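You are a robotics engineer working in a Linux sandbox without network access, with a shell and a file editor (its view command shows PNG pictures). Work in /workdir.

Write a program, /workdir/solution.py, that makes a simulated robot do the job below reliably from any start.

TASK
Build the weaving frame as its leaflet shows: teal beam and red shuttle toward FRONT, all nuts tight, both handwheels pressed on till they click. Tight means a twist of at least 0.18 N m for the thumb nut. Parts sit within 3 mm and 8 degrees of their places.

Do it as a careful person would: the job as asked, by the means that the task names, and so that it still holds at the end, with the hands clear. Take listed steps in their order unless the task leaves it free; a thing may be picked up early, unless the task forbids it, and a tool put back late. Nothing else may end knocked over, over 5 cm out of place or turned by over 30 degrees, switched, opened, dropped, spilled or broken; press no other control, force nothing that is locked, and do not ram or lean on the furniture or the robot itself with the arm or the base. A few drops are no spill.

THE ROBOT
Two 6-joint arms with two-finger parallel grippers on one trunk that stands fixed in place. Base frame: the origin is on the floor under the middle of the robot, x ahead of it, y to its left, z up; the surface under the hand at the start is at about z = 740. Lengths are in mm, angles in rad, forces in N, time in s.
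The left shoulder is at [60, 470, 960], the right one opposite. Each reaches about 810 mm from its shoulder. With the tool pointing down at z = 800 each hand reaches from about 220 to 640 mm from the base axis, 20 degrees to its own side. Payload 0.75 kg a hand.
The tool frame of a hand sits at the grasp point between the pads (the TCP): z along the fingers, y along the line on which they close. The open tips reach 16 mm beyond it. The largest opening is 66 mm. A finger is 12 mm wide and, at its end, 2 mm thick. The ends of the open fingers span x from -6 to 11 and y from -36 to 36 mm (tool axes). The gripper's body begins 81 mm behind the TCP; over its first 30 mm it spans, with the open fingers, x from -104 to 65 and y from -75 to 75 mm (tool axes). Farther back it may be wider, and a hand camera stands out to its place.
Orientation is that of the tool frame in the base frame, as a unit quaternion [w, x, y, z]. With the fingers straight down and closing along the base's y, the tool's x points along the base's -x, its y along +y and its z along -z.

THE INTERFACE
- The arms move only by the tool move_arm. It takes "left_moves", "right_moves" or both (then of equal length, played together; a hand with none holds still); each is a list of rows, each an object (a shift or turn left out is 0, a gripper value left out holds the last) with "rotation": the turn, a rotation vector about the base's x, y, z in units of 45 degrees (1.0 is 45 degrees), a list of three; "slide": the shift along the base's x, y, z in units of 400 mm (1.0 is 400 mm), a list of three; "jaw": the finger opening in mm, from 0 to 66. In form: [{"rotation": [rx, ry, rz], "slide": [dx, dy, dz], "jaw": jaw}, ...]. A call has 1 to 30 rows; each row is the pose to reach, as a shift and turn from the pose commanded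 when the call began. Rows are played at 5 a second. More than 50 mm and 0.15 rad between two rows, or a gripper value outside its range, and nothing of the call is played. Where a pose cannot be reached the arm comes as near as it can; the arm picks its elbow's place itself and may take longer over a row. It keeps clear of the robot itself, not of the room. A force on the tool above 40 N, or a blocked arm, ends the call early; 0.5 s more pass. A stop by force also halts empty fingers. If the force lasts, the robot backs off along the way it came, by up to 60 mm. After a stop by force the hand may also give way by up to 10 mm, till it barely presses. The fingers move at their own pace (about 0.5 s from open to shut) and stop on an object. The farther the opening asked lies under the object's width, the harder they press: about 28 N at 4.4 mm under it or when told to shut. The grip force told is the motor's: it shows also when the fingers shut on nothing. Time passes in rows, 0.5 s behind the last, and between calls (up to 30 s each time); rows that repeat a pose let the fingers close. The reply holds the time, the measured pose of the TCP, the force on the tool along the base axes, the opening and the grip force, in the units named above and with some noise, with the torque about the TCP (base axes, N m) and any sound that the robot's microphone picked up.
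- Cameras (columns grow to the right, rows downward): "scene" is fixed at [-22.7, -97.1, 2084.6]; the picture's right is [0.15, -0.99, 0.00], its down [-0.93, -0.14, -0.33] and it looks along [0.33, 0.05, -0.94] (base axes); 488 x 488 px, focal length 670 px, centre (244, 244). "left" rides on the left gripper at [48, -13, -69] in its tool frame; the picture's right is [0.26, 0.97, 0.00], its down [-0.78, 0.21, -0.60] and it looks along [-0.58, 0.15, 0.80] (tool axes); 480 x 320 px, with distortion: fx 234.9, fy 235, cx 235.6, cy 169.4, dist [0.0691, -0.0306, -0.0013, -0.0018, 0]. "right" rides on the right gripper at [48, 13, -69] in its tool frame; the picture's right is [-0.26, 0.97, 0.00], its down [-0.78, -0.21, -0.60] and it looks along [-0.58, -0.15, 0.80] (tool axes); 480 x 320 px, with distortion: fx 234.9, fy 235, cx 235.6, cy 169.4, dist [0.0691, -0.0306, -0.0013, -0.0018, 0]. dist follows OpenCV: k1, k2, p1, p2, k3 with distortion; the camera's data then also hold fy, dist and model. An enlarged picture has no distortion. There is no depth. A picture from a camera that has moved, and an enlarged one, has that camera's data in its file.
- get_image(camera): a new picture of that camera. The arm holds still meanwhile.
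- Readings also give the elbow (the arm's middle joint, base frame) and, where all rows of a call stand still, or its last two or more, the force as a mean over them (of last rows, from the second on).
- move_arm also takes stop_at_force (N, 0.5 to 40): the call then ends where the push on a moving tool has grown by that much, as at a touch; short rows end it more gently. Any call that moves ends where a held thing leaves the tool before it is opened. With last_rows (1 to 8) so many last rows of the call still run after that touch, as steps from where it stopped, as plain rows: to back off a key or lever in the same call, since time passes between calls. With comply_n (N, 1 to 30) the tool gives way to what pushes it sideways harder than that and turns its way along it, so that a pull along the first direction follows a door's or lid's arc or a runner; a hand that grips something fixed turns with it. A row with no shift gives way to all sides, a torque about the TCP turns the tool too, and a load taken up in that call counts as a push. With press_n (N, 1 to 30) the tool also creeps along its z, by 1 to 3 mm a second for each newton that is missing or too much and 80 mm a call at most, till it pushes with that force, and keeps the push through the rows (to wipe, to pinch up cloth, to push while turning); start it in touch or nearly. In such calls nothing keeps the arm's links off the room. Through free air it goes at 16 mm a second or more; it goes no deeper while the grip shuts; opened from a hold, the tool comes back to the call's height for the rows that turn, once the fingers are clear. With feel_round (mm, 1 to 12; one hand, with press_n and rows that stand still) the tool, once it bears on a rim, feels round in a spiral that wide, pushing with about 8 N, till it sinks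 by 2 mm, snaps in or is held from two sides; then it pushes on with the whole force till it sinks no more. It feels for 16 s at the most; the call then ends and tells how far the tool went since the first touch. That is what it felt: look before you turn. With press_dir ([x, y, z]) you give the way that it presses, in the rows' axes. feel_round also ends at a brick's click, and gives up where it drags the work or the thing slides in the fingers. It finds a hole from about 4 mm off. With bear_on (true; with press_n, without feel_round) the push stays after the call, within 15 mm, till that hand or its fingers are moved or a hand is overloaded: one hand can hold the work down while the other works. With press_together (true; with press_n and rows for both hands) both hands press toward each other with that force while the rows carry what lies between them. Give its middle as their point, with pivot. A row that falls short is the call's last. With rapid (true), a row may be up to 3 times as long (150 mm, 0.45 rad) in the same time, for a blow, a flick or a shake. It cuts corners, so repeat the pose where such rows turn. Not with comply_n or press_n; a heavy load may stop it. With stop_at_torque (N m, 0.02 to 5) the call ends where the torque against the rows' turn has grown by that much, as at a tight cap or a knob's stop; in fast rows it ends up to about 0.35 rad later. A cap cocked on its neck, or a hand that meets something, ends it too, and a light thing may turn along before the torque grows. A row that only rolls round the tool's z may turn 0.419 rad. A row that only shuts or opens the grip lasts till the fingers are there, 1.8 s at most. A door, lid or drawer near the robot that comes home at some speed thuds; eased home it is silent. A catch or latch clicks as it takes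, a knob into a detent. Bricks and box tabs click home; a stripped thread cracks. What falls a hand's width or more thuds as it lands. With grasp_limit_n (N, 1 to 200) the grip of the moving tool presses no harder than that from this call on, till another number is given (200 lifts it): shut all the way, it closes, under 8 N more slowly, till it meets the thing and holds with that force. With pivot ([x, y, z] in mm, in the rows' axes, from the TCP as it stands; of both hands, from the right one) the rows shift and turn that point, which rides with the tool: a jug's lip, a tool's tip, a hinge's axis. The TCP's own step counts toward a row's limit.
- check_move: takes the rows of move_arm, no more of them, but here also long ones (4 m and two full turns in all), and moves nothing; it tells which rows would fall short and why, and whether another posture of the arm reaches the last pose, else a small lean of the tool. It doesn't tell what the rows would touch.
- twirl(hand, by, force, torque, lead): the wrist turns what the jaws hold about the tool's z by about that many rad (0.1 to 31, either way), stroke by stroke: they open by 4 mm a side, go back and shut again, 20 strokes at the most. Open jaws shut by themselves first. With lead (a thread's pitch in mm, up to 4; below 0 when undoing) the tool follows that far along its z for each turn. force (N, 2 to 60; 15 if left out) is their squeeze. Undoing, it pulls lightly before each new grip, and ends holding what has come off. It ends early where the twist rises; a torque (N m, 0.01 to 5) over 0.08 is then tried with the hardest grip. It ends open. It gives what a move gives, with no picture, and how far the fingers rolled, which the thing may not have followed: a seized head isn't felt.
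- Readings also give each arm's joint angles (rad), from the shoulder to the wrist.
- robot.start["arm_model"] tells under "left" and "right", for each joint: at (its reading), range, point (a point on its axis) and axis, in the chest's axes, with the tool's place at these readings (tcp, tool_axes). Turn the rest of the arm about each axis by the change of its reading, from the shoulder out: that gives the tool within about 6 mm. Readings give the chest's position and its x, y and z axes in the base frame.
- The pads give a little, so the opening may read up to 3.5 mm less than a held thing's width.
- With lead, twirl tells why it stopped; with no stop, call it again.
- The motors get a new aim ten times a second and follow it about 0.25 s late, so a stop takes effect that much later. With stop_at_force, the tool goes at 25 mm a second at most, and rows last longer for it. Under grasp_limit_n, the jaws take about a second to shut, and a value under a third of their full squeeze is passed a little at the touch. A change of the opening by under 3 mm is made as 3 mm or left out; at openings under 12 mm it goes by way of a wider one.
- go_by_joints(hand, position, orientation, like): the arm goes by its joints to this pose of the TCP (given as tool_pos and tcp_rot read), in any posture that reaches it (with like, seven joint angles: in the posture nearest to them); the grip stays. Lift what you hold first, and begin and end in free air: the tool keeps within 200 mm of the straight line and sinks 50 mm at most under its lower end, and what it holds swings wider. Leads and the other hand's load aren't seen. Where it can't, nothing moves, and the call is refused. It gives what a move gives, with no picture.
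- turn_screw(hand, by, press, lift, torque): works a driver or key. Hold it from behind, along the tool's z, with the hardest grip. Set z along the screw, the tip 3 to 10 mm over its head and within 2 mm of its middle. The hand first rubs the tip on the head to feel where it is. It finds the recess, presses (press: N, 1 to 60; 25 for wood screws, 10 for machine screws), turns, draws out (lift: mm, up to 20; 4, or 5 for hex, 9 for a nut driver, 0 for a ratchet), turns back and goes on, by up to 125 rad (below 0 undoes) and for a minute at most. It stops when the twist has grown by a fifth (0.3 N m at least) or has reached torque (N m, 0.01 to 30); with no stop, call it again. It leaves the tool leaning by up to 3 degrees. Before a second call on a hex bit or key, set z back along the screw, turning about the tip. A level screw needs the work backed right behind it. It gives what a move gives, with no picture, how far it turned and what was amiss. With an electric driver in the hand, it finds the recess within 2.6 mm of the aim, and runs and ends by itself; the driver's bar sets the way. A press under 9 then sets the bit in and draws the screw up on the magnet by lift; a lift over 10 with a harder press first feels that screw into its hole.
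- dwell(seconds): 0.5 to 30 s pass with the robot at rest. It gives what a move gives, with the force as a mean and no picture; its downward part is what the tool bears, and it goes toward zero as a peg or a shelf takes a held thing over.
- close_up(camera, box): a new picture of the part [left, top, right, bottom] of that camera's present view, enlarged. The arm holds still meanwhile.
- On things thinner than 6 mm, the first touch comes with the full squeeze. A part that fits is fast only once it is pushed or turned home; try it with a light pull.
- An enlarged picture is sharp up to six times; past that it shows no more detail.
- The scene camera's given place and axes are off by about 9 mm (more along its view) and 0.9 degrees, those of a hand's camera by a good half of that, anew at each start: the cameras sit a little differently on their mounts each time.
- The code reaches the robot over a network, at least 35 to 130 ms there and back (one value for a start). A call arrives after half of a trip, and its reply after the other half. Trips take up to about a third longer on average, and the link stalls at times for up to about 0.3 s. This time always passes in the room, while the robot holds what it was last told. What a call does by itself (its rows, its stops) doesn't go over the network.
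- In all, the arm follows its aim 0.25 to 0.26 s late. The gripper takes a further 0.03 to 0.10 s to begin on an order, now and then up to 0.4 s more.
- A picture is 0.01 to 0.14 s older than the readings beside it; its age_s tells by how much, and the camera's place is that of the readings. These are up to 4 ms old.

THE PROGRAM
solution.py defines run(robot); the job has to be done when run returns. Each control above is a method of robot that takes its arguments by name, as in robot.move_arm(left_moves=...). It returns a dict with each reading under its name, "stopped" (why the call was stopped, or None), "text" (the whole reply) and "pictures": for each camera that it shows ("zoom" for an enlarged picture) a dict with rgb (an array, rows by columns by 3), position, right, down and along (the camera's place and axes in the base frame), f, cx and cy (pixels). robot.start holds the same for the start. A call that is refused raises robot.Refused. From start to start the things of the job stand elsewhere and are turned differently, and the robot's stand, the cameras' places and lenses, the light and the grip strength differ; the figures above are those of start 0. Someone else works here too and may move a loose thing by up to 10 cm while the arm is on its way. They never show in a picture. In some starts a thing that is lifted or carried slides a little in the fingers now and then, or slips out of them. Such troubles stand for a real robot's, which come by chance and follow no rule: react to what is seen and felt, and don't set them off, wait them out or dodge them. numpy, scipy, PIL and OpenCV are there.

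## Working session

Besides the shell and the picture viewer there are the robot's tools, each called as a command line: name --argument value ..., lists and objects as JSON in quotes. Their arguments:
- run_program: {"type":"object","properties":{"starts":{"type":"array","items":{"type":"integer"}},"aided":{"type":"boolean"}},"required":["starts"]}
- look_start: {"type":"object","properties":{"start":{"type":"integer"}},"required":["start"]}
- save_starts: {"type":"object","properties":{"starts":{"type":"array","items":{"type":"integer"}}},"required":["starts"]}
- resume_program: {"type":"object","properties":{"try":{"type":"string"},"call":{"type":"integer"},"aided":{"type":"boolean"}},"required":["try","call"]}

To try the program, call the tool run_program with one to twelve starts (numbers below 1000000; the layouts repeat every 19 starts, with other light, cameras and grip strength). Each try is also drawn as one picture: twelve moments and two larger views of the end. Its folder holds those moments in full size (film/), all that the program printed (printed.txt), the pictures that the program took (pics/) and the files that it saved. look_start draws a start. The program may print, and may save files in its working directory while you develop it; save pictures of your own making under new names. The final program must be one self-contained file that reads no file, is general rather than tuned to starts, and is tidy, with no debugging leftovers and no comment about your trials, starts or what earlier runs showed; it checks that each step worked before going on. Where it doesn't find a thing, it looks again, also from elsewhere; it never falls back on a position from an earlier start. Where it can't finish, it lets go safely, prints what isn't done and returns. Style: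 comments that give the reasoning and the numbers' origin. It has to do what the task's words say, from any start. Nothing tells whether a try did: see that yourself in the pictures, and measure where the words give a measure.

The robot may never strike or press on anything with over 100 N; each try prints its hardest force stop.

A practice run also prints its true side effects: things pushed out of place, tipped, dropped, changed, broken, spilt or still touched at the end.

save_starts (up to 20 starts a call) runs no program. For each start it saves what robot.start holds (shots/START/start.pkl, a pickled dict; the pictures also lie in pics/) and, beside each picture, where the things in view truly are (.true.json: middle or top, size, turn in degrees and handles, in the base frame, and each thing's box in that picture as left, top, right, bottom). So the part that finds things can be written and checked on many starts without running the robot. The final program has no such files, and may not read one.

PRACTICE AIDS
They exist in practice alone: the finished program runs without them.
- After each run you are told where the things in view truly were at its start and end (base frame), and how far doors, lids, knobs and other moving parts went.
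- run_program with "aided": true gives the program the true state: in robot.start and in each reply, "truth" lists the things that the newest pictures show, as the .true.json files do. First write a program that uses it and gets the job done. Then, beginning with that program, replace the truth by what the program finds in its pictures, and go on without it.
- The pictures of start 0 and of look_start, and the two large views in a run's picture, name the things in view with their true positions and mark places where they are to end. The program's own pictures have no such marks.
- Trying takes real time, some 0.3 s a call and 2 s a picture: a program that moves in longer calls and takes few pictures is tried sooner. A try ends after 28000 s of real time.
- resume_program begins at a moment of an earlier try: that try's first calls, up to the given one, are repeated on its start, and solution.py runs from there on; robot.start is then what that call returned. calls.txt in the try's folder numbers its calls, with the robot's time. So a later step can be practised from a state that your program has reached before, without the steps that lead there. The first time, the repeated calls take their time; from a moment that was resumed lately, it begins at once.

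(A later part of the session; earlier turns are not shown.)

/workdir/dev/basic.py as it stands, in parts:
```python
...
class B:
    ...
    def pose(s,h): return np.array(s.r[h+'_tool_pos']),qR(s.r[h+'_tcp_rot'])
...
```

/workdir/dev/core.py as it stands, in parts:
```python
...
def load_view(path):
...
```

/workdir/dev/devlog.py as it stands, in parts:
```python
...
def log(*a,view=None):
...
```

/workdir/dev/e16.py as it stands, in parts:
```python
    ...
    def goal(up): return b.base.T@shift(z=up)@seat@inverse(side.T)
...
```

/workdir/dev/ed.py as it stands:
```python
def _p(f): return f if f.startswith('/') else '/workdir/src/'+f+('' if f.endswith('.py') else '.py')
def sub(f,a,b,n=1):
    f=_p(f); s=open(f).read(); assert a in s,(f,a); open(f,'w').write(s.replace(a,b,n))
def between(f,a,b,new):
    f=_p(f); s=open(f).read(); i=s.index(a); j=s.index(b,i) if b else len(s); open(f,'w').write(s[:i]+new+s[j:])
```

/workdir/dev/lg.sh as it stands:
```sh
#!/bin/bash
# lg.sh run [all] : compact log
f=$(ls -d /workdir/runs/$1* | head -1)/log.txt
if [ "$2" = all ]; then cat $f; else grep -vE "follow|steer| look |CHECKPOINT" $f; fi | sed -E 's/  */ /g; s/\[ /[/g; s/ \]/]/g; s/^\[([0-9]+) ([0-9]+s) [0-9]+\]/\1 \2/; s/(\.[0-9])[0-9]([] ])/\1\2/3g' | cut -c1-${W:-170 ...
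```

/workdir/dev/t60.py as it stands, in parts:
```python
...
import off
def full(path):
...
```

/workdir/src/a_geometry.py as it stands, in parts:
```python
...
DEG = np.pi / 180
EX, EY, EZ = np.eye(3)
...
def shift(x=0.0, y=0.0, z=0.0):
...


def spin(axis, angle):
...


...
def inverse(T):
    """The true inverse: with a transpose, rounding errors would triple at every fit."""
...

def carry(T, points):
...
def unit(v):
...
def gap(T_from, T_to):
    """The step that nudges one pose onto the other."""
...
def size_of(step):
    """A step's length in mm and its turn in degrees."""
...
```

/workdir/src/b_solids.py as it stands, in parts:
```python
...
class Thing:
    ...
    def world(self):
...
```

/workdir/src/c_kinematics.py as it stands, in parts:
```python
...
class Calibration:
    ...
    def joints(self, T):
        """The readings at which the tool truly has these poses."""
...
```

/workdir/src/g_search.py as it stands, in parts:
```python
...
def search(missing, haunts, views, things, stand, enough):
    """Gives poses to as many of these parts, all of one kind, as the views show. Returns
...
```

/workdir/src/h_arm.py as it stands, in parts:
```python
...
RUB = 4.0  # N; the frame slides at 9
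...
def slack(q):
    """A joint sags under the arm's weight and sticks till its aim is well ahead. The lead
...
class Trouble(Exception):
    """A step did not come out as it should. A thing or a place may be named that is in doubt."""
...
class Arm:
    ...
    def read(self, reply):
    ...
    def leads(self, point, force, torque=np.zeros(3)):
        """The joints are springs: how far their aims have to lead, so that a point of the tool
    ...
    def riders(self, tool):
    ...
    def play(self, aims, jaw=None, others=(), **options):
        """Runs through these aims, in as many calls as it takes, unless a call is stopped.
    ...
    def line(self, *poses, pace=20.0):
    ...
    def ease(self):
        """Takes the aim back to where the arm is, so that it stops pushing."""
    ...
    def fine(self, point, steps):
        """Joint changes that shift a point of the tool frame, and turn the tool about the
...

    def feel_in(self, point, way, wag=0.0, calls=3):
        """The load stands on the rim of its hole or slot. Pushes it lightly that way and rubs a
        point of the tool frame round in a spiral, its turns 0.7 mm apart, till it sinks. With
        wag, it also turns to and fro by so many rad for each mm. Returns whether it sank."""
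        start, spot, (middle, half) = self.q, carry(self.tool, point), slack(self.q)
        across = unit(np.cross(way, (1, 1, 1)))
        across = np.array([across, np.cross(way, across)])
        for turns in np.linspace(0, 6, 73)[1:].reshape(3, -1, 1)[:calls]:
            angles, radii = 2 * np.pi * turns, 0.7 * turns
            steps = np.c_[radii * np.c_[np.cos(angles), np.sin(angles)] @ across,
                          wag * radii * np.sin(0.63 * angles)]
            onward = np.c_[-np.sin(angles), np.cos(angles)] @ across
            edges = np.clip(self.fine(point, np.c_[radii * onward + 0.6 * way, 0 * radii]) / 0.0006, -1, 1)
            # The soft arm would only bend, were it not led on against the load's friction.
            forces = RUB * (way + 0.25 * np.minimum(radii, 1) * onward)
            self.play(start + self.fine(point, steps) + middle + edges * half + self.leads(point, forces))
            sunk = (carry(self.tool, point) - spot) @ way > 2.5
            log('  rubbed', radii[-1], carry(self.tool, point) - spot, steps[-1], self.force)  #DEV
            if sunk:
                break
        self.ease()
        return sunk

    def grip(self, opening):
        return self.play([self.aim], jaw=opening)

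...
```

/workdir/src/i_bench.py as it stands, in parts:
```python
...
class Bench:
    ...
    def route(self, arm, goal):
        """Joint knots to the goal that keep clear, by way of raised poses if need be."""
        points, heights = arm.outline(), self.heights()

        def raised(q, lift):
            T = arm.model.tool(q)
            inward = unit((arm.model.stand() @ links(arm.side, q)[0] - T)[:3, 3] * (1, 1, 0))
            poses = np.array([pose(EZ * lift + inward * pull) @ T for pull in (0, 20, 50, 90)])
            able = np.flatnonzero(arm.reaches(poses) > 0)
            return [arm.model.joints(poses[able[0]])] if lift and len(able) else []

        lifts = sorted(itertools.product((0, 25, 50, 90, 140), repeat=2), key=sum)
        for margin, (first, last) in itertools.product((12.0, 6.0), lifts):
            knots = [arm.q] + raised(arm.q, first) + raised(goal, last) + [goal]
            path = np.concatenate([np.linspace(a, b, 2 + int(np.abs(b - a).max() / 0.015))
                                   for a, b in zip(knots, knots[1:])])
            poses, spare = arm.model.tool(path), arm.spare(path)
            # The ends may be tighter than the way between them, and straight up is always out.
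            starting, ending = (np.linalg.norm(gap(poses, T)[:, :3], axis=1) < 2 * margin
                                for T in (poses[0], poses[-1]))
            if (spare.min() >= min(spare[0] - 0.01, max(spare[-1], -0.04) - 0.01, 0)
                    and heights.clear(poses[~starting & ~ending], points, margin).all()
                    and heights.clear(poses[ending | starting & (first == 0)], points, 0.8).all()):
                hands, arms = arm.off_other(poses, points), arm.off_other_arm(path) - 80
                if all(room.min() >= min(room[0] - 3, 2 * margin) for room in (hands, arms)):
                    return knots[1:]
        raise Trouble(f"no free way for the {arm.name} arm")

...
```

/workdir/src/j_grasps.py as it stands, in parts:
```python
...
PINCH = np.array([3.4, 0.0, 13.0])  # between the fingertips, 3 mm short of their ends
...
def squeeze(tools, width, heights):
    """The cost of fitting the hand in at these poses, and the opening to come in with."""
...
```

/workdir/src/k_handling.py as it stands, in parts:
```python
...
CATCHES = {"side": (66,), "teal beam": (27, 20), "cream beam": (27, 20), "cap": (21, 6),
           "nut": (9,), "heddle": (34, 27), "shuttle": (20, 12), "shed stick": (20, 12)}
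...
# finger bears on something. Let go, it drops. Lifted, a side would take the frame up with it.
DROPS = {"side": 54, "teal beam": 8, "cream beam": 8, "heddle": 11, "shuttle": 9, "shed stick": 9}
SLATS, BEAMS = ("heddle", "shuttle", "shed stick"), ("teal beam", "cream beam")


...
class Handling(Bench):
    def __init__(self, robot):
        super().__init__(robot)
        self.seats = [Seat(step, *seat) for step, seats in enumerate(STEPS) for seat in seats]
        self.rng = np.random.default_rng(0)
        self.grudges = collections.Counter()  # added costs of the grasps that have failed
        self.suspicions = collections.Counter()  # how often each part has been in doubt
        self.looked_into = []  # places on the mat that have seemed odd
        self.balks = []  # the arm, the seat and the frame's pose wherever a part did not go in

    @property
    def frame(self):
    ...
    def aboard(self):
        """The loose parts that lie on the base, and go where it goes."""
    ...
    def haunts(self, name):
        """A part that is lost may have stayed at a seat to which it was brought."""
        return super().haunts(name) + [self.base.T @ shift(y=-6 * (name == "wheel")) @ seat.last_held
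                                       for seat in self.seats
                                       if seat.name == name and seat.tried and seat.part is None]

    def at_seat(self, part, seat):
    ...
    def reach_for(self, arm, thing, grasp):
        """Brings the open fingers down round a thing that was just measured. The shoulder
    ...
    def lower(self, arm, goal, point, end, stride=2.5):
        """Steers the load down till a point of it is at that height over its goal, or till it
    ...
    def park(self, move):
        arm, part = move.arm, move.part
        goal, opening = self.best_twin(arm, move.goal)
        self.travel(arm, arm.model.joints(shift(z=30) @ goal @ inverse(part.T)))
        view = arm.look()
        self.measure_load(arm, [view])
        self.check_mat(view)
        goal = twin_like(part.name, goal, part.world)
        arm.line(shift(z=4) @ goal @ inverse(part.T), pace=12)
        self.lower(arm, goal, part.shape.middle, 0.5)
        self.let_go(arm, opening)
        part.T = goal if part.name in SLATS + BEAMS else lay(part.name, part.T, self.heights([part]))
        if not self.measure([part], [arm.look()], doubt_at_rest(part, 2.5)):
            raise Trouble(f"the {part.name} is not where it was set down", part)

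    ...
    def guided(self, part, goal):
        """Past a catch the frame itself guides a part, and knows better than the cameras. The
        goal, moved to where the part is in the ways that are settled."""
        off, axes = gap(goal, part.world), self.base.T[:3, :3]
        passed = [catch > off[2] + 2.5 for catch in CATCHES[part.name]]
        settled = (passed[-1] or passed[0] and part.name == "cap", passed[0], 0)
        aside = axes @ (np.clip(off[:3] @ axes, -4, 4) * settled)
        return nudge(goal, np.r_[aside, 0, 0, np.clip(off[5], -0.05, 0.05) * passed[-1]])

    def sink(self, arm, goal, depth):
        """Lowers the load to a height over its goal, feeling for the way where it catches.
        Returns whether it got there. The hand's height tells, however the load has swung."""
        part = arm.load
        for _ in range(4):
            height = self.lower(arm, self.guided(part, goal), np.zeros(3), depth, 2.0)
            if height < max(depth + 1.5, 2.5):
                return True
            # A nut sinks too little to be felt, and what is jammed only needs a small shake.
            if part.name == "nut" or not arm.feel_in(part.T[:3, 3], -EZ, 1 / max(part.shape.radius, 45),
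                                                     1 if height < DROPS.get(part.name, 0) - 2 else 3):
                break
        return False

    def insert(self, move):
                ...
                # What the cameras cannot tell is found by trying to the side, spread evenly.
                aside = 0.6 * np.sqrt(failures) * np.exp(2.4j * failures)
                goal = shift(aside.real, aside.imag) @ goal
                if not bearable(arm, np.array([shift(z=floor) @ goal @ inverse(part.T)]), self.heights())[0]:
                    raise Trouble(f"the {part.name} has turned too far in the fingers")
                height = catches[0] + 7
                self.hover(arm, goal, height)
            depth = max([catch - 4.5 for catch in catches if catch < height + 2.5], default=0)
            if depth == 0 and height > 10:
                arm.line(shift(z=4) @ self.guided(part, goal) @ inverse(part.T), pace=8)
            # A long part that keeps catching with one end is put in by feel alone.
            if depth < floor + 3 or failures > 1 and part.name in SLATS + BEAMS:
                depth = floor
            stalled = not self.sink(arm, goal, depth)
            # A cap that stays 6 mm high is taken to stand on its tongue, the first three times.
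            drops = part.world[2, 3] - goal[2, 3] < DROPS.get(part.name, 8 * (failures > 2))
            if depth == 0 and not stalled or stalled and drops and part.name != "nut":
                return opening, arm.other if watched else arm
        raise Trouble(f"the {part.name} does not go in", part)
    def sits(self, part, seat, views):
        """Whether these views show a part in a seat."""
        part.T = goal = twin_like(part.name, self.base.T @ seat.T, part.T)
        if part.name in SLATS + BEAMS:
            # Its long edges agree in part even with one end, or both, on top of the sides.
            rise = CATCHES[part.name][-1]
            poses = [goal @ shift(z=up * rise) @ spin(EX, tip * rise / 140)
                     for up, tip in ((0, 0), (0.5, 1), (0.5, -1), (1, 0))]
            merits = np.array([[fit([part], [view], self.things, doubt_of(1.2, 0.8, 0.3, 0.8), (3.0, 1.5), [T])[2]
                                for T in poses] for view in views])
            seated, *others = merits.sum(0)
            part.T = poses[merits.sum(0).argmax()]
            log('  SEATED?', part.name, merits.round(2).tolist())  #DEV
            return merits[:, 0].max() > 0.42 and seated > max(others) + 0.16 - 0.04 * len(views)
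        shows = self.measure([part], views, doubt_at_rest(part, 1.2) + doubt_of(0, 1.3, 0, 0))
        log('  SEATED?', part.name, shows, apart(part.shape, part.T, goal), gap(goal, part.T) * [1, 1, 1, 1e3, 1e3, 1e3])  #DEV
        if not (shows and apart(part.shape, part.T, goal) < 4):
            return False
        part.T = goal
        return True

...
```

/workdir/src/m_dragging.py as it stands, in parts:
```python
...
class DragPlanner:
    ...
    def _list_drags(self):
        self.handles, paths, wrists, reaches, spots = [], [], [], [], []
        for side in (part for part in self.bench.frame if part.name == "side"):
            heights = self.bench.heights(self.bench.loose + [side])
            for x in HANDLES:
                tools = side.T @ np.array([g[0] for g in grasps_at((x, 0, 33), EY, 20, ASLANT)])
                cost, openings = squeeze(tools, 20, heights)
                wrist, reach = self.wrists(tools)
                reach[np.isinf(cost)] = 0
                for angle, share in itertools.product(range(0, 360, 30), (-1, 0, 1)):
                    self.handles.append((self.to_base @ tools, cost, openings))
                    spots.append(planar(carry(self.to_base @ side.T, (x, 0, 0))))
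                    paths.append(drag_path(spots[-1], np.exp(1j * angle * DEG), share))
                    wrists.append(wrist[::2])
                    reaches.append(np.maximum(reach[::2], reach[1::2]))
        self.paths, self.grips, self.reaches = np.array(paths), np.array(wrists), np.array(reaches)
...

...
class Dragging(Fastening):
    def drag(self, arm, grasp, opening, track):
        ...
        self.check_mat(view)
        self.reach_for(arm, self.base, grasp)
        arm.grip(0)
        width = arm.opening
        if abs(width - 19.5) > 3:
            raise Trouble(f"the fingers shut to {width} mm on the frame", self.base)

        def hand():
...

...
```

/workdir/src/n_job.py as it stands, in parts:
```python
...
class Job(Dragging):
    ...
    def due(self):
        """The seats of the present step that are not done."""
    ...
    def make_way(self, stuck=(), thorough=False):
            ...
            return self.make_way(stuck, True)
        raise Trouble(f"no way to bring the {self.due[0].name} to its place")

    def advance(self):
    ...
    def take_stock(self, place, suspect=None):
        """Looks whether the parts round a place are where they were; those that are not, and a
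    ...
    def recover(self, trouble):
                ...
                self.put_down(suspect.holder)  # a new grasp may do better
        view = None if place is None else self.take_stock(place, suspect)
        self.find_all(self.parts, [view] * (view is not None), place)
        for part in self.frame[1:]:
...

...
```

```bash
cd /workdir/dev && cp -r ../src src_bak4 && grep -n "^HANDLES" -B1 ../src/m_dragging.py; cat > /tmp/x.py <<'E'
from ed import *
# --- rubbing
between('h_arm','    def feel_in(self','    def grip(self','''    def rub(self, start, point, way, steps, onward):
        """Pushes the load lightly that way, while a point of the tool frame goes through steps of
        (x, y, z, turn) from where it is at these readings. onward: where each step is heading."""
        middle, half = slack(start)
        edges = np.clip(self.fine(point, np.c_[onward + 0.6 * way, 0 * steps[:, 0]]) / 0.0006, -1, 1)
        # The soft arm would only bend, were it not led on against the load's friction.
        forces = RUB * (way + 0.25 * onward / np.linalg.norm(onward, axis=1, keepdims=True).clip(1))
        self.play(start + self.fine(point, steps) + middle + edges * half + self.leads(point, forces))

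    def feel_in(self, point, way, wag=0.0, calls=3):
        """The load stands on the rim of its hole or slot. Rubs a point of the tool frame round in
        a spiral, its turns 0.7 mm apart, till it sinks that way. With wag, it also turns to and
        fro by so many rad for each mm. Returns whether it sank."""
        start, spot = self.q, carry(self.tool, point)
        across = unit(np.cross(way, (1, 1, 1)))
        across = np.array([across, np.cross(way, across)])
        for turns in np.linspace(0, 6, 73)[1:].reshape(3, -1, 1)[:calls]:
            angles, radii = 2 * np.pi * turns, 0.7 * turns
            steps = np.c_[radii * np.c_[np.cos(angles), np.sin(angles)] @ across,
                          wag * radii * np.sin(0.63 * angles)]
            self.rub(start, point, way, steps, radii * np.c_[-np.sin(angles), np.cos(angles)] @ across)
            sunk = (carry(self.tool, point) - spot) @ way > 2.5
            log('  rubbed', radii[-1], carry(self.tool, point) - spot, steps[-1], self.force)  #DEV
            if sunk:
                break
        self.ease()
        return sunk

    def slide(self, point, by):
        """Rubs the load so far along whatever it stands on, at half a millimetre a row."""
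        spot = carry(self.tool, point)  #DEV
        shares = np.linspace(0, 1, 1 + int(2 * np.linalg.norm(by)))[1:, None]
        self.rub(self.q, point, -EZ, shares * np.r_[by, 0], by + 0 * shares)
        log('  slid', by, carry(self.tool, point) - spot, self.force)  #DEV
        self.ease()

''')
sub('k_handling','''DROPS = {"side": 54, "teal beam": 8, "cream beam": 8, "heddle": 11, "shuttle": 9, "shed stick": 9}
SLATS, BEAMS = ("heddle", "shuttle", "shed stick"), ("teal beam", "cream beam")
''','''DROPS = {"side": 54, "teal beam": 8, "cream beam": 8}
# A slat's middle hangs so far below its ends, and has 1 mm of play between the sides. If it is
# off by more, a shoulder goes down the slot and stays on its floor.
SLATS, BEAMS = {"heddle": 6, "shuttle": 8, "shed stick": 8}, ("teal beam", "cream beam")
LONG = (*SLATS, *BEAMS)


def perches(name, place):
    """Its seat, and the poses at which a long part stays if it does not get there: on top of both
    sides, which stand 140 mm apart, or with one end on a side or one shoulder in a slot."""
    rim = CATCHES[name][-1]
    rests = [(0, rim)] + [(2.5, SLATS.get(name))] * (name in SLATS)
    return place @ np.array([pose(), shift(z=rim)] + [shift(y=tip * off, z=rise / 2) @ spin(EX, tip * rise / 140)
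                                                      for off, rise in rests for tip in (1, -1)])
''')
s=open('/workdir/src/k_handling.py').read().replace('SLATS + BEAMS','LONG'); open('/workdir/src/k_handling.py','w').write(s)
sub('k_handling','''        return super().haunts(name) + [self.base.T @ shift(y=-6 * (name == "wheel")) @ seat.last_held
                                       for seat in self.seats
                                       if seat.name == name and seat.tried and seat.part is None]
''','''        places = [self.base.T @ shift(y=-6 * (name == "wheel")) @ seat.last_held
                  for seat in self.seats if seat.name == name and seat.tried and seat.part is None]
        return super().haunts(name) + (list(perches(name, places[0])) if places and name in LONG else places)
''')
sub('k_handling','''        settled = (passed[-1] or passed[0] and part.name == "cap", passed[0], 0)
''','''        settled = (passed[-1] or passed[0] and part.name == "cap", passed[0] and part.name not in SLATS, 0)
''')
sub('k_handling','''    def sink(self, arm, goal, depth):''','''    def slide_in(self, arm, goal):
        """Slides a slat that stands on a shoulder to and fro, farther each time, till it drops.
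        Returns its height. With one end down, the hand may be as little as 2 mm too high."""
        part = arm.load
        height = part.world[2, 3] - goal[2, 3]
        for by, low_enough in ((4, 1.3), (-8, 1.3), (12, 2.5), (-15, 2.5)):
            if height > low_enough:
                arm.slide(part.T[:3, 3], by * self.base.T[:3, 1])
                here = shift(z=goal[2, 3] - part.world[2, 3]) @ part.world
                height = self.lower(arm, here, np.zeros(3), 0, 2.0)
        return height

    def sink(self, arm, goal, depth):''')
sub('k_handling','''depth, 2.0)
            if height < max(depth + 1.5, 2.5):''','''depth, 2.0)
            if part.name in SLATS and depth == 0 and height < SLATS[part.name] + 2:
                height = self.slide_in(arm, goal)
            if height < max(depth + 1.5, 2.5):''')
sub('k_handling','''            if depth == 0 and height > 10:
                arm.line(shift(z=4) @ self.guided(part, goal) @ inverse(part.T), pace=8)
''','''            free = 4 + SLATS.get(part.name, 0)  # down to here, nothing is in its way
            if depth == 0 and height > free + 6:
                arm.line(shift(z=free) @ self.guided(part, goal) @ inverse(part.T), pace=8)
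''')
sub('k_handling','''            # Its long edges agree in part even with one end, or both, on top of the sides.
            rise = CATCHES[part.name][-1]
            poses = [goal @ shift(z=up * rise) @ spin(EX, tip * rise / 140)
                     for up, tip in ((0, 0), (0.5, 1), (0.5, -1), (1, 0))]
''','''            # Its long edges agree in part even when it is perched; so those poses compete.
            poses = perches(part.name, goal)
''')
# --- routes
sub('i_bench','''            starting, ending = (np.linalg.norm(gap(poses, T)[:, :3], axis=1) < 2 * margin
                                for T in (poses[0], poses[-1]))
''','''            gone, left = gap(poses[0], poses), gap(poses, poses[-1])
            starting, ending = (np.linalg.norm(way[:, :3], axis=1) < 2 * margin for way in (gone, left))
            starting |= ((np.linalg.norm(gone[:, :2], axis=1) < margin) & (gone[:, 2] > 0)
                         & (np.linalg.norm(gone[:, 3:], axis=1) < 3 * DEG))
''')
# --- no way: doubt the part
sub('n_job','''        raise Trouble(f"no way to bring the {self.due[0].name} to its place")
''','''        # A part that seems out of reach may lie otherwise than it is taken to.
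        parts = [part for part in self.loose if any(seat.name == part.name for seat in self.due)]
        part = parts[self.failures // 2 % len(parts)]
        raise Trouble(f"no way to bring the {part.name} to its place", part)
''')
sub('n_job','''        view = None if place is None else self.take_stock(place, suspect)
''','''        if place is None and self.aboard:  # what lies on the frame is apt to shift
            place = self.aboard[0].middle
        view = None if place is None else self.take_stock(place, suspect)
''')
# --- drags
sub('m_dragging','''                cost, openings = squeeze(tools, 20, heights)
''','''                cost, openings = squeeze(tools, 20, heights)
                for spot in self.bench.bad_handles[-2:]:
                    cost[np.linalg.norm(carry(self.to_base @ tools[0], PINCH) - spot) < 10] = np.inf
''')
sub('m_dragging','''        self.reach_for(arm, self.base, grasp)
        arm.grip(0)
        width = arm.opening
        if abs(width - 19.5) > 3:
            raise Trouble(f"the fingers shut to {width} mm on the frame", self.base)
''','''        self.bad_handles.append(carry(grasp, PINCH))
        self.reach_for(arm, self.base, grasp)
        arm.grip(0)
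        width = arm.opening
        if abs(width - 19.5) > 3:
            raise Trouble(f"the fingers shut to {width} mm on the frame", self.base)
        self.bad_handles.pop()
''')
sub('k_handling','''wherever a part did not go in
''','''wherever a part did not go in
        self.bad_handles = []  # places on the frame where it could not be taken
''')
E
PYTHONPATH=. python /tmp/x.py; grep -n "SLATS\|BEAMS" ../src/*.py | cut -c1-150; grep -n "def grasps_at" -A16 ../src/j_grasps.py
```

```text
7-
8:HANDLES = [-98.0, -46.5, -15.5, 15.5, 46.5, 98.0]  # places along a side
../src/k_handling.py:17:SLATS, BEAMS = {"heddle": 6, "shuttle": 8, "shed stick": 8}, ("teal beam", "cream beam")
../src/k_handling.py:18:LONG = (*SLATS, *BEAMS)
../src/k_handling.py:25:    rests = [(0, rim)] + [(2.5, SLATS.get(name))] * (name in SLATS)
../src/k_handling.py:135:        swings = [0.5, 0.7, 1.0] if part.name == "nut" else [0.02, 3.0, 0.6] if part.name in SLATS else [1.5, 3.0, 1.0]
../src/k_handling.py:316:        if arm.load.name in SLATS and still > 0.25:
../src/k_handling.py:338:        settled = (passed[-1] or passed[0] and part.name == "cap", passed[0] and part.name not in SLATS, 0)
../src/k_handling.py:360:            if part.name in SLATS and depth == 0 and height < SLATS[part.name] + 2:
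../src/k_handling.py:381:            if not watched and (failures == 3 or peck == 0 and part.name in SLATS):
../src/k_handling.py:413:            free = 4 + SLATS.get(part.name, 0)  # down to here, nothing is in its way
15:def grasps_at(point, closing, width, leans, deeper=0.0, cost=0.0):
16-    """Tool poses that pinch a part at a point, leaning about the closing line by so many
17-    degrees, with the camera on either side. Round parts are taken deeper in the fingers."""
18-    for lean, flip in itertools.product(leans, (1, -1)):
19-        pointing = turn(closing * lean * DEG) @ (EY if closing[2] else -EZ)
20-        axes = np.c_[np.cross(flip * closing, pointing), flip * closing, pointing]
21-        yield pose(point - axes @ (PINCH - EZ * deeper), axes), width, cost
22-
23-
24-class Grasps:
25-    def __init__(self, name, axis, folds, *families):
26-        """The part looks the same after each of so many turns about the axis: its twins."""
27-        self.twins = np.array([spin(axis, 2 * np.pi * k / folds) for k in range(folds)])
28-        # The gripper's body must keep off the part itself, too.
29-        kept = [grasp for grasp in itertools.chain(*families) if all(
30-            (carry(grasp[0], BODY_SKIN) @ s.normals.T - s.offsets).max(1).min() > 6
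31-            for s in SHAPES[name].solids)]
```

```bash
cd /workdir/dev && for s in 79 81 85; do echo "== $s"; W=140 ./lg.sh 060_start$s | grep -B5 'not on its stud' | cut -c1-140; done; echo == 87; W=140 ./lg.sh 060_start87 | grep -E 'MOVE wheel|touched|shoved|pushed|holding|not click' | head -20
```

```text
== 79
635 986s measure base 11 tries 0 0.73 [-0.11 -0.0 0.0 -0.0 0.0 0.3]
635 986s measure nut 1 tries 0 0.75 [0.08 0.0 0.1 0.1 0.3 -0.]
643 1000s stroke 2.48 2.69 0 0.1 [2.1 1.3 6.6] 24.5
646 1005s measure base 11 tries 0 -0.03 [-0. -0.4 -0.01 0.0 0. -3.4]
646 1005s measure nut 1 tries 4 0.05 [-0.23 -1.9 0.0 0.7 -0.1 -0.]
646 1005s TROUBLE a nut is not on its stud 
--
754 1199s measure base 12 tries 0 0.88 [-0.36 0.0 0.0 -0.0 -0.0 -1.1]
754 1199s measure nut 1 tries 2 0.73 [0.05 -0.2 0.1 0.2 0.1 0.]
760 1212s stroke 3.28 2.68 0 0.0 [0.8 -2.3 1.4] 24.9
763 1216s measure base 12 tries 0 0.06 [-0.17 -0.3 -0.0 0.0 -0.0 0.9]
763 1216s measure nut 1 tries 4 0.31 [0.86 -0.5 -0.6 0.0 0.5 -0.]
763 1216s TROUBLE a nut is not on its stud 
== 81
910 1349s measure base 13 tries 0 0.68 [-0.27 -0.1 -0.0 -0.2 0.1 0.4]
910 1349s measure nut 1 tries 0 0.75 [0.03 0.0 -0. 0.4 0.3 -0.]
918 1363s stroke 2.13 2.69 0 0.0 [-4.1 -4.4 2.3] 24.8
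921 1368s measure base 13 tries 0 0.08 [-0.7 -0.78 -0. -0.0 -0.0 -3.2]
921 1368s measure nut 1 tries 4 0.16 [-0.99 -0.2 1.8 0.1 -0.3 0.]
921 1368s TROUBLE a nut is not on its stud 
== 85
830 1285s measure base 13 tries 0 0.74 [-0.16 0.1 -0.0 -0.0 -0.2 -2.1]
830 1285s measure nut 1 tries 0 0.76 [-0.03 -0.0 -0.0 -0.0 0.1 -0.]
837 1298s stroke 1.01 2.68 0 0.1 [-1.1 -1.8 5.1] 24.6
840 1303s measure base 13 tries 0 0.07 [-0.27 -0.6 0.0 0.0 -0.0 1.7]
840 1303s measure nut 1 tries 4 0.08 [-0.61 -0.2 0.9 0.0 -0.3 -0.]
840 1303s TROUBLE a nut is not on its stud 
== 87
866 1308s MOVE wheel right 3.2 to [-66. -89.] lean [0. 0.5 -0.87]
882 1341s holding [1.63 -3.77 18.7] [1.1 -1.1 -7.1 -7.0 -3.4 -0.6]
894 1349s touched [-0.01 -10.86 -0.1] [2.7 1.6 0.0]
897 1360s shoved 12 [] [7.56 -6.96 2.1] [-3.0 -1.2 19.2] [1.5 1.5 0.1 -2.3 -9.5 3.5]
898 1363s shoved 18 ['snap'] [10.42 -12.28 2.3] [-8.1 3.1 22.5] [-1.4 1.8 -0.0 0.3 4.2 1.8]
899 1367s shoved 1 ['snap'] [-0.12 -0.3 -2.] [0.32 -0.8 21.2] [-1.9 0.8 1.6 0.2 -3.1 -0.4]
899 1367s pushed ['snap'] [0.1 2.13 1.67] [-0.1 -0.3 -2.]
963 1460s MOVE wheel right 3.13 to [66. -89.] lean [0. 0.26 -0.9]
985 1498s holding [0. -1.19 24.9] [-1.28 -0.8 -7.0 -0.7 -1.1 -7.2]
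997 1507s touched [-0.3 -11.04 0.77] [-2.2 -1.3 0.7]
1000 1517s shoved 12 [] [7.32 -9.25 -2.1] [-5.9 6.5 23.9] [-0.0 -0.2 2.5 4.9 -2.0 2.7]
1001 1519s shoved 18 [] [0.89 1.1 -2.8] [1.09 1.8 2.2] [0.0 -0.5 3.5 3.3 -5.6 -15.6]
1003 1521s pushed [] [-0.37 -0.77 1.2] [1.1 0.9 -1.2]
1017 1534s touched [0.3 -14.4 0.43] [1.01 0.2 0.8]
1019 1540s pushed [] [-3.26 -12.21 -11.6] [2.9 0.8 -0.0]
1031 1550s touched [1.31 -10.39 0.3] [-3.6 -2.9 0.5]
1034 1560s shoved 12 [] [2.97 -2.92 -0.7] [0. 0.3 -0.5] [-22.6 31.7 0.6 17.1 0.6 53.1]
1035 1564s shoved 1 [] [0.57 -2.6 -1.21] [1.8 -0.6 0.7] [-22.5 32.0 -0.0 -0.8 -10.8 4.4]
1035 1564s pushed [] [-0.61 39.19 -0.0] [0.5 -2.6 -1.2]
1041 1571s TROUBLE the wheel does not click on its stub 
```

```bash
cd /workdir/dev && for s in 79 81 85; do W=140 ./lg.sh 060_start$s | grep -A3 'not on its stud' | grep ' frame ' | cut -c1-140; done; echo == 87; W=190 ./lg.sh 060_start87 | awk '$1>=1000 && $1<=1217' | grep -vE 'odd|rubbed|lagging|lowered|drag [0-9]' | head -64 | cut -c1-190
```

```text
654 1023s frame 0.93 [-7.06 -2.0 -0.1 1.9 -6.6 -56.1]
769 1224s frame 0.78 [1.6 7.65 0.2 3.0 -1.7 -50.8]
931 1387s frame 0.96 [-5.45 -3.4 0.6 2.4 2.6 -65.3]
848 1320s frame 0.78 [-6.43 -2.8 0.3 -0.8 9.5 -61.5]
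== 87
1000 1517s shoved 12 [] [7.32 -9.25 -2.1] [-5.9 6.5 23.9] [-0.0 -0.2 2.5 4.9 -2.0 2.7]
1001 1519s >> 'stopped in row 7 (right hand): the arm was blocked; the commanded pose is now the measured one' stopped in row 7 (right hand): the arm was blocked; the commanded pose is now t
1001 1519s shoved 18 [] [0.89 1.1 -2.8] [1.09 1.8 2.2] [0.0 -0.5 3.5 3.3 -5.6 -15.6]
1003 1521s pushed [] [-0.37 -0.77 1.2] [1.1 0.9 -1.2]
1005 1523s measure wheel 1 tries 0 1.0 [0.66 -0.1 -0.53 -13.2 -8.3 -14.7]
1005 1523s measure base 14 tries 0 0.63 [-0.07 -0.2 0. -0.0 -0.0 -0.5]
1017 1534s touched [0.3 -14.4 0.43] [1.01 0.2 0.8]
1019 1540s pushed [] [-3.26 -12.21 -11.6] [2.9 0.8 -0.0]
1021 1541s measure wheel 1 tries 0 0.97 [0.23 0.1 -0. 3.4 2.5 -6.9]
1021 1541s measure base 14 tries 0 0.64 [-0.19 0.3 0.0 -0.0 -0.0 -0.5]
1031 1550s touched [1.31 -10.39 0.3] [-3.6 -2.9 0.5]
1034 1560s shoved 12 [] [2.97 -2.92 -0.7] [0. 0.3 -0.5] [-22.6 31.7 0.6 17.1 0.6 53.1]
1035 1564s shoved 1 [] [0.57 -2.6 -1.21] [1.8 -0.6 0.7] [-22.5 32.0 -0.0 -0.8 -10.8 4.4]
1035 1564s pushed [] [-0.61 39.19 -0.0] [0.5 -2.6 -1.2]
1041 1571s TROUBLE the wheel does not click on its stub 
1052 1589s frame 0.83 [-27.09 18.8 -0.7 6.7 0.9 128.6]
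1052 1589s measure base 14 tries 0 0.82 [0.1 -0.51 -0.1 0.1 0.1 -0.0]
1052 1589s MOVE wheel right 3.57 to [66. -89.] lean [0. 0.26 -0.9]
1058 1611s holding [0.22 -0.58 22.1] [0.0 -0.7 -6.9 -2.9 -0.5 -5.5]
1059 1611s measure wheel 1 tries 0 1.03 [0.35 -0.2 0.2 16.6 14.8 24.1]
1059 1611s measure base 14 tries 0 0.58 [-0.37 -0.5 -0.0 -0.0 -0.0 6.7]
1071 1621s touched [-0.07 -11.84 0.2] [-1.7 -0.0 -1.6]
1074 1632s shoved 12 [] [5.01 -11.44 -0.5] [-3.2 2.3 23.4] [2.1 1.0 0.1 -4.9 1.4 1.3]
1075 1634s >> 'stopped in row 7 (right hand): the arm was blocked; the commanded pose is now the measured one' stopped in row 7 (right hand): the arm was blocked; the commanded pose is now t
1075 1634s shoved 18 [] [-2.02 -2.18 -0.1] [-0.7 0.9 1.7] [2.4 0.4 0.3 -9.4 12.1 -26.4]
1077 1636s pushed [] [1.3 -1.28 -0.4] [-2.9 -1.58 1.9]
1084 1644s measure wheel 1 tries 0 0.99 [0.18 0.1 0.0 -2.3 -2.1 9.9]
1084 1644s measure base 14 tries 0 0.59 [0.39 0.1 0.0 -0.0 -0.1 -0.8]
1095 1653s touched [0.48 -10.02 -1.2] [-3.9 -3.3 2.2]
1098 1664s shoved 12 [] [0.98 -4.11 1.0] [-1.5 1.1 -1.6] [-26.8 33.2 2.3 7.4 11.7 58.5]
1099 1667s shoved 1 [] [5.71 3.56 -2.7] [1.5 -1.7 0.4] [-31.8 40.5 1.8 -2.9 -5.9 18.0]
1099 1667s pushed [] [3.38 51.43 1.8] [5.7 3.5 -2.7]
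1100 1669s TROUBLE the wheel does not click on its stub 
1109 1685s frame 0.99 [-34.84 22.8 0.5 3.8 9.0 153.5]
1109 1685s measure base 14 tries 0 0.96 [0.25 -0.1 0.1 -0.2 0.2 0.5]
1109 1685s MOVE wheel right 4.17 to [66. -89.] lean [0. 0.26 -0.9]
1115 1706s holding [-0.9 1.02 25.] [-4.43 -0.3 -8.1 -3.1 -3.3 -6.0]
1116 1706s measure wheel 1 tries 0 1.0 [0.41 -0.38 0.3 10.6 11.6 57.6]
1116 1706s measure base 14 tries 0 0.43 [-0. -1. -0.01 -0.0 -0.1 11.8]
1125 1714s touched [0.36 -10.49 1.8] [-1.2 -1.2 0.0]
1128 1724s shoved 12 [] [6.93 -9.35 -0.2] [-3.7 2.9 21.8] [-0.1 0.3 3.2 -4.1 -1.5 3.3]
1129 1726s >> 'stopped in row 7 (right hand): the arm was blocked; the commanded pose is now the measured one' stopped in row 7 (right hand): the arm was blocked; the commanded pose is now t
1129 1726s shoved 18 [] [-1.01 -0.99 -0.4] [0.1 0.5 1.] [0.2 -0.5 3.2 -2.8 5.8 -30.2]
1131 1728s pushed [] [-0.15 -0.62 2.9] [1.3 1.2 -0.0]
1135 1732s measure wheel 1 tries 0 1.02 [0.32 -0.0 0.0 -9.4 -11.1 22.0]
1135 1732s measure base 14 tries 0 0.54 [0.47 -0.1 -0.0 -0.0 0.1 -2.0]
1146 1741s touched [0.79 -10.97 0.3] [-2.0 -1.6 0.7]
1149 1752s shoved 12 [] [1.37 -6.11 1.8] [1.2 -1.1 -0.7] [-29.5 20.1 0.8 4.7 15.6 57.7]
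1150 1755s shoved 1 [] [3.5 1.18 -1.73] [1.2 -1.7 0.4] [-31.9 17.4 3. -10.9 -6.5 15.5]
1150 1755s pushed [] [-6.36 35.89 3.] [3.5 1.1 -1.7]
1152 1758s TROUBLE the wheel does not click on its stub 
1161 1773s frame 0.77 [-32.41 4.6 -0.8 2.1 -0.2 125.8]
1161 1773s measure base 14 tries 0 0.75 [-0.02 -0.3 -0.0 -0.0 0.0 0.6]
1161 1773s MOVE wheel right 4.36 to [66. -89.] lean [0. 0.26 -0.9]
1167 1795s holding [-0.97 -1.26 18.7] [0.2 1.8 -8.4 2.2 -0.5 -6.]
1168 1795s measure wheel 1 tries 0 1.02 [0.21 0.0 0.0 -6.1 -10.5 24.3]
1168 1795s measure base 14 tries 0 0.32 [0.1 -0.21 0. 0.0 -0. -0.1]
1168 1795s frame unseen
1178 1803s touched [-0.44 -9.67 0.5] [-0.3 -1.6 1.7]
1181 1814s shoved 12 [] [7.45 -9.46 2.8] [-3.8 2.8 19.8] [-0.8 2.4 6.0 -1.1 2.0 12.7]
1182 1815s >> 'stopped in row 7 (right hand): the arm was blocked; the commanded pose is now the measured one' heard: snap | stopped in row 7 (right hand): the arm was blocked; the commanded
1182 1815s shoved 18 ['snap'] [0.5 1.1 -0.7] [-1.21 -0. 1.4] [-1.75 1.5 6.5 -4.4 -5.5 -12.2]
1184 1818s pushed ['snap'] [0.49 2.23 6.2] [1.0 -0.9 -0.8]
1190 1825s measure base 15 tries 0 0.55 [-0.53 1.2 -0.1 0.0 0.2 -2.2]
```

```bash
cd /workdir/runs && grep -c "was blocked" 0[5-6]*/log.txt | grep -v ':0' | tr '\n' ' '; echo; cat 05[3-9]*/log.txt 060*/log.txt | grep shoved | awk '{for(i=1;i<=NF;i++) if($i=="shoved"){k=$(i+1)" "$(i+2)}; c[k]++} END{for(k in c) print k, c[k]}' | sort -n | tr '\n' ';'; echo; grep -h -A1 "was blocked" 0[5-6]*/log.txt | grep -v "was blocked" | grep -v '^--' | sed -E 's/ +/ /g' | cut -c1-120 | head -20; grep -h "was blocked" 060_start87/log.txt | head -1 | cut -c1-500; cd ../dev;  for s in 79 81 85; do W=140 ./lg.sh 060_start$s | grep -E 'stroke|not on its stud|MOVE nut' | grep -A3 'not on its' | cut -c1-100; done
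```

```text
060_start87/log.txt:4 
1 ['snap'] 41;1 [] 3;12 ['snap'] 2;12 [] 46;18 ['snap'] 37;18 [] 6;23 ['snap'] 3;
[1001 1519s 3341] shoved 18 [] [ 0.89 1.1 -2.8 ] [1.09 1.89 2.21] [ 0.08 -0.5 3.58 3.31 -5.62 -15.63]
[1075 1634s 3616] shoved 18 [] [-2.02 -2.18 -0.19] [-0.71 0.99 1.7 ] [ 2.45 0.48 0.38 -9.4 12.17 -26.41]
[1129 1726s 3875] shoved 18 [] [-1.01 -0.99 -0.49] [0.1 0.5 1. ] [ 0.2 -0.59 3.28 -2.83 5.83 -30.2 ]
[1182 1815s 4175] shoved 18 ['snap'] [ 0.5 1.1 -0.7] [-1.21 -0. 1.4 ] [ -1.75 1.59 6.57 -4.49 -5.54 -12.25]
[1001 1519s 3341]    >> 'stopped in row 7 (right hand): the arm was blocked; the commanded pose is now the measured one' stopped in row 7 (right hand): the arm was blocked; the commanded pose is now the measured one
646 1005s TROUBLE a nut is not on its stud 
675 1056s stroke 1.47 2.7 0 0.1 [-0.18 -1.2 0.4] 25.1
685 1070s stroke 0.56 -1.71 1 -0.2 [-1.1 0.4 0.3] 24.7
697 1082s stroke 3.04 -2.18 2 -0.1 [0.5 1.6 -0.7] 24.7
--
763 1216s TROUBLE a nut is not on its stud 
785 1253s stroke 2.67 2.69 0 0.1 [0.3 -0.2 0.9] 25.1
796 1272s stroke 2.01 2.69 0 0.0 [0.8 1.1 -0.5] 24.9
806 1285s stroke 1.8 -1.58 1 -0.2 [-1.69 -0.9 0.6] 24.7
921 1368s TROUBLE a nut is not on its stud 
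957 1426s stroke 0.93 2.69 0 0.0 [-0.3 -2.0 5.] 25.1
965 1436s stroke 0.2 -1.77 1 -0.31 [-1.8 -1.9 -2.7] 24.6
840 1303s TROUBLE a nut is not on its stud 
867 1350s stroke -0.04 -2.07 1 -0.3 [1.3 1.1 0.9] 24.5
```

```bash
cd /workdir/dev && cat > t92.py <<'E'
from t60 import *
for d in sorted(glob.glob('/workdir/runs/057*')+glob.glob('/workdir/runs/060*')):
    L=open(d+'/log.txt').read().splitlines(); out=[]; ck=None
    for k,l in enumerate(L):
        m=re.search(r'#(\d+) look (\w+)',l)
        if m: n,side=int(m.group(1)),m.group(2)
        m=re.search(r'CHECKPOINT (\d+)',l)
        if m: ck=m.group(1)
        if 'shoved 12' in l:
            top=[x for x in L[k:k+9] if 'shoved' in x and 'shoved 1 ' not in x]; F=max(int(x.split('shoved')[1].split()[0]) for x in top)
            blocked=any('was blocked' in x for x in L[k:k+6])
            b=full(f'{d}/state/{ck}.pkl'); arm=b.arms[side=='right']; v=load_view(f'{d}/views/{n:03d}.pkl')
            tool=v.riders[0][1]; arm.q=arm.model.joints(tool); arm.bias=pose()
            base=[t for t in v.things if t.name=='base'][0]; way=base.T[:3,1]
            at=(inverse(tool)@v.riders[1][1])[:3,3]
            lead=arm.leads(at,F*way); g=size_of(gap(arm.tool,arm.model.tool(arm.q+lead)))
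            out.append(f"{F}N{'!' if blocked else ''} {g[0]:.0f}mm {g[1]:.1f}d j{np.abs(lead).argmax()}={np.abs(lead).max():.3f}")
    print(d[-11:],' | '.join(out))
E
python t92.py
```

```text
057_start61 18N 33mm 3.0d j3=0.067 | 18N 47mm 4.0d j0=0.086
057_start62 
057_start63 18N 42mm 3.6d j0=0.084 | 18N 73mm 6.0d j0=0.113
057_start65 18N 31mm 3.3d j3=0.056 | 12N 17mm 2.9d j4=0.023
057_start66 18N 46mm 4.0d j0=0.083 | 18N 44mm 6.0d j0=0.059
057_start67 
057_start68 
057_start69 18N 49mm 3.9d j0=0.078 | 12N 22mm 2.2d j3=0.038
057_start71 
057_start73 18N 53mm 5.6d j0=0.069 | 18N 35mm 4.7d j0=0.040
057_start74 18N 50mm 4.2d j0=0.087 | 18N 30mm 3.1d j0=0.059
057_start75 18N 39mm 3.3d j0=0.071 | 18N 55mm 4.6d j0=0.099
060_start76 18N 77mm 6.5d j0=0.114 | 18N 43mm 3.7d j0=0.086
060_start77 18N 81mm 8.0d j0=0.119 | 18N 57mm 5.8d j0=0.091
060_start78 18N 38mm 3.2d j0=0.070 | 18N 28mm 3.8d j0=0.040
060_start79 23N 68mm 8.0d j0=0.100 | 18N 64mm 7.7d j0=0.110
060_start80 18N 41mm 3.6d j0=0.065 | 18N 26mm 3.1d j3=0.060
060_start81 18N 53mm 4.4d j0=0.096 | 18N 79mm 6.5d j0=0.115
060_start82 
060_start83 18N 48mm 4.2d j0=0.083 | 18N 70mm 5.7d j0=0.111
060_start84 18N 30mm 4.3d j0=0.034 | 18N 25mm 4.3d j4=0.034
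060_start85 23N 54mm 5.0d j0=0.093 | 18N 60mm 7.0d j0=0.085
060_start86 18N 28mm 4.1d j0=0.040 | 23N 51mm 4.7d j0=0.089
060_start87 18N 70mm 7.4d j0=0.110 | 18N! 100mm 7.9d j0=0.141 | 12N 66mm 5.3d j0=0.094 | 18N! 100mm 8.2d j0=0.143 | 12N 67mm 5.4d j0=0.095 | 18N! 102mm 8.5d j0=0.145 | 12N 68mm 5.6d j0=0.096 | 18N! 101mm 8.4d j0=0.142
```

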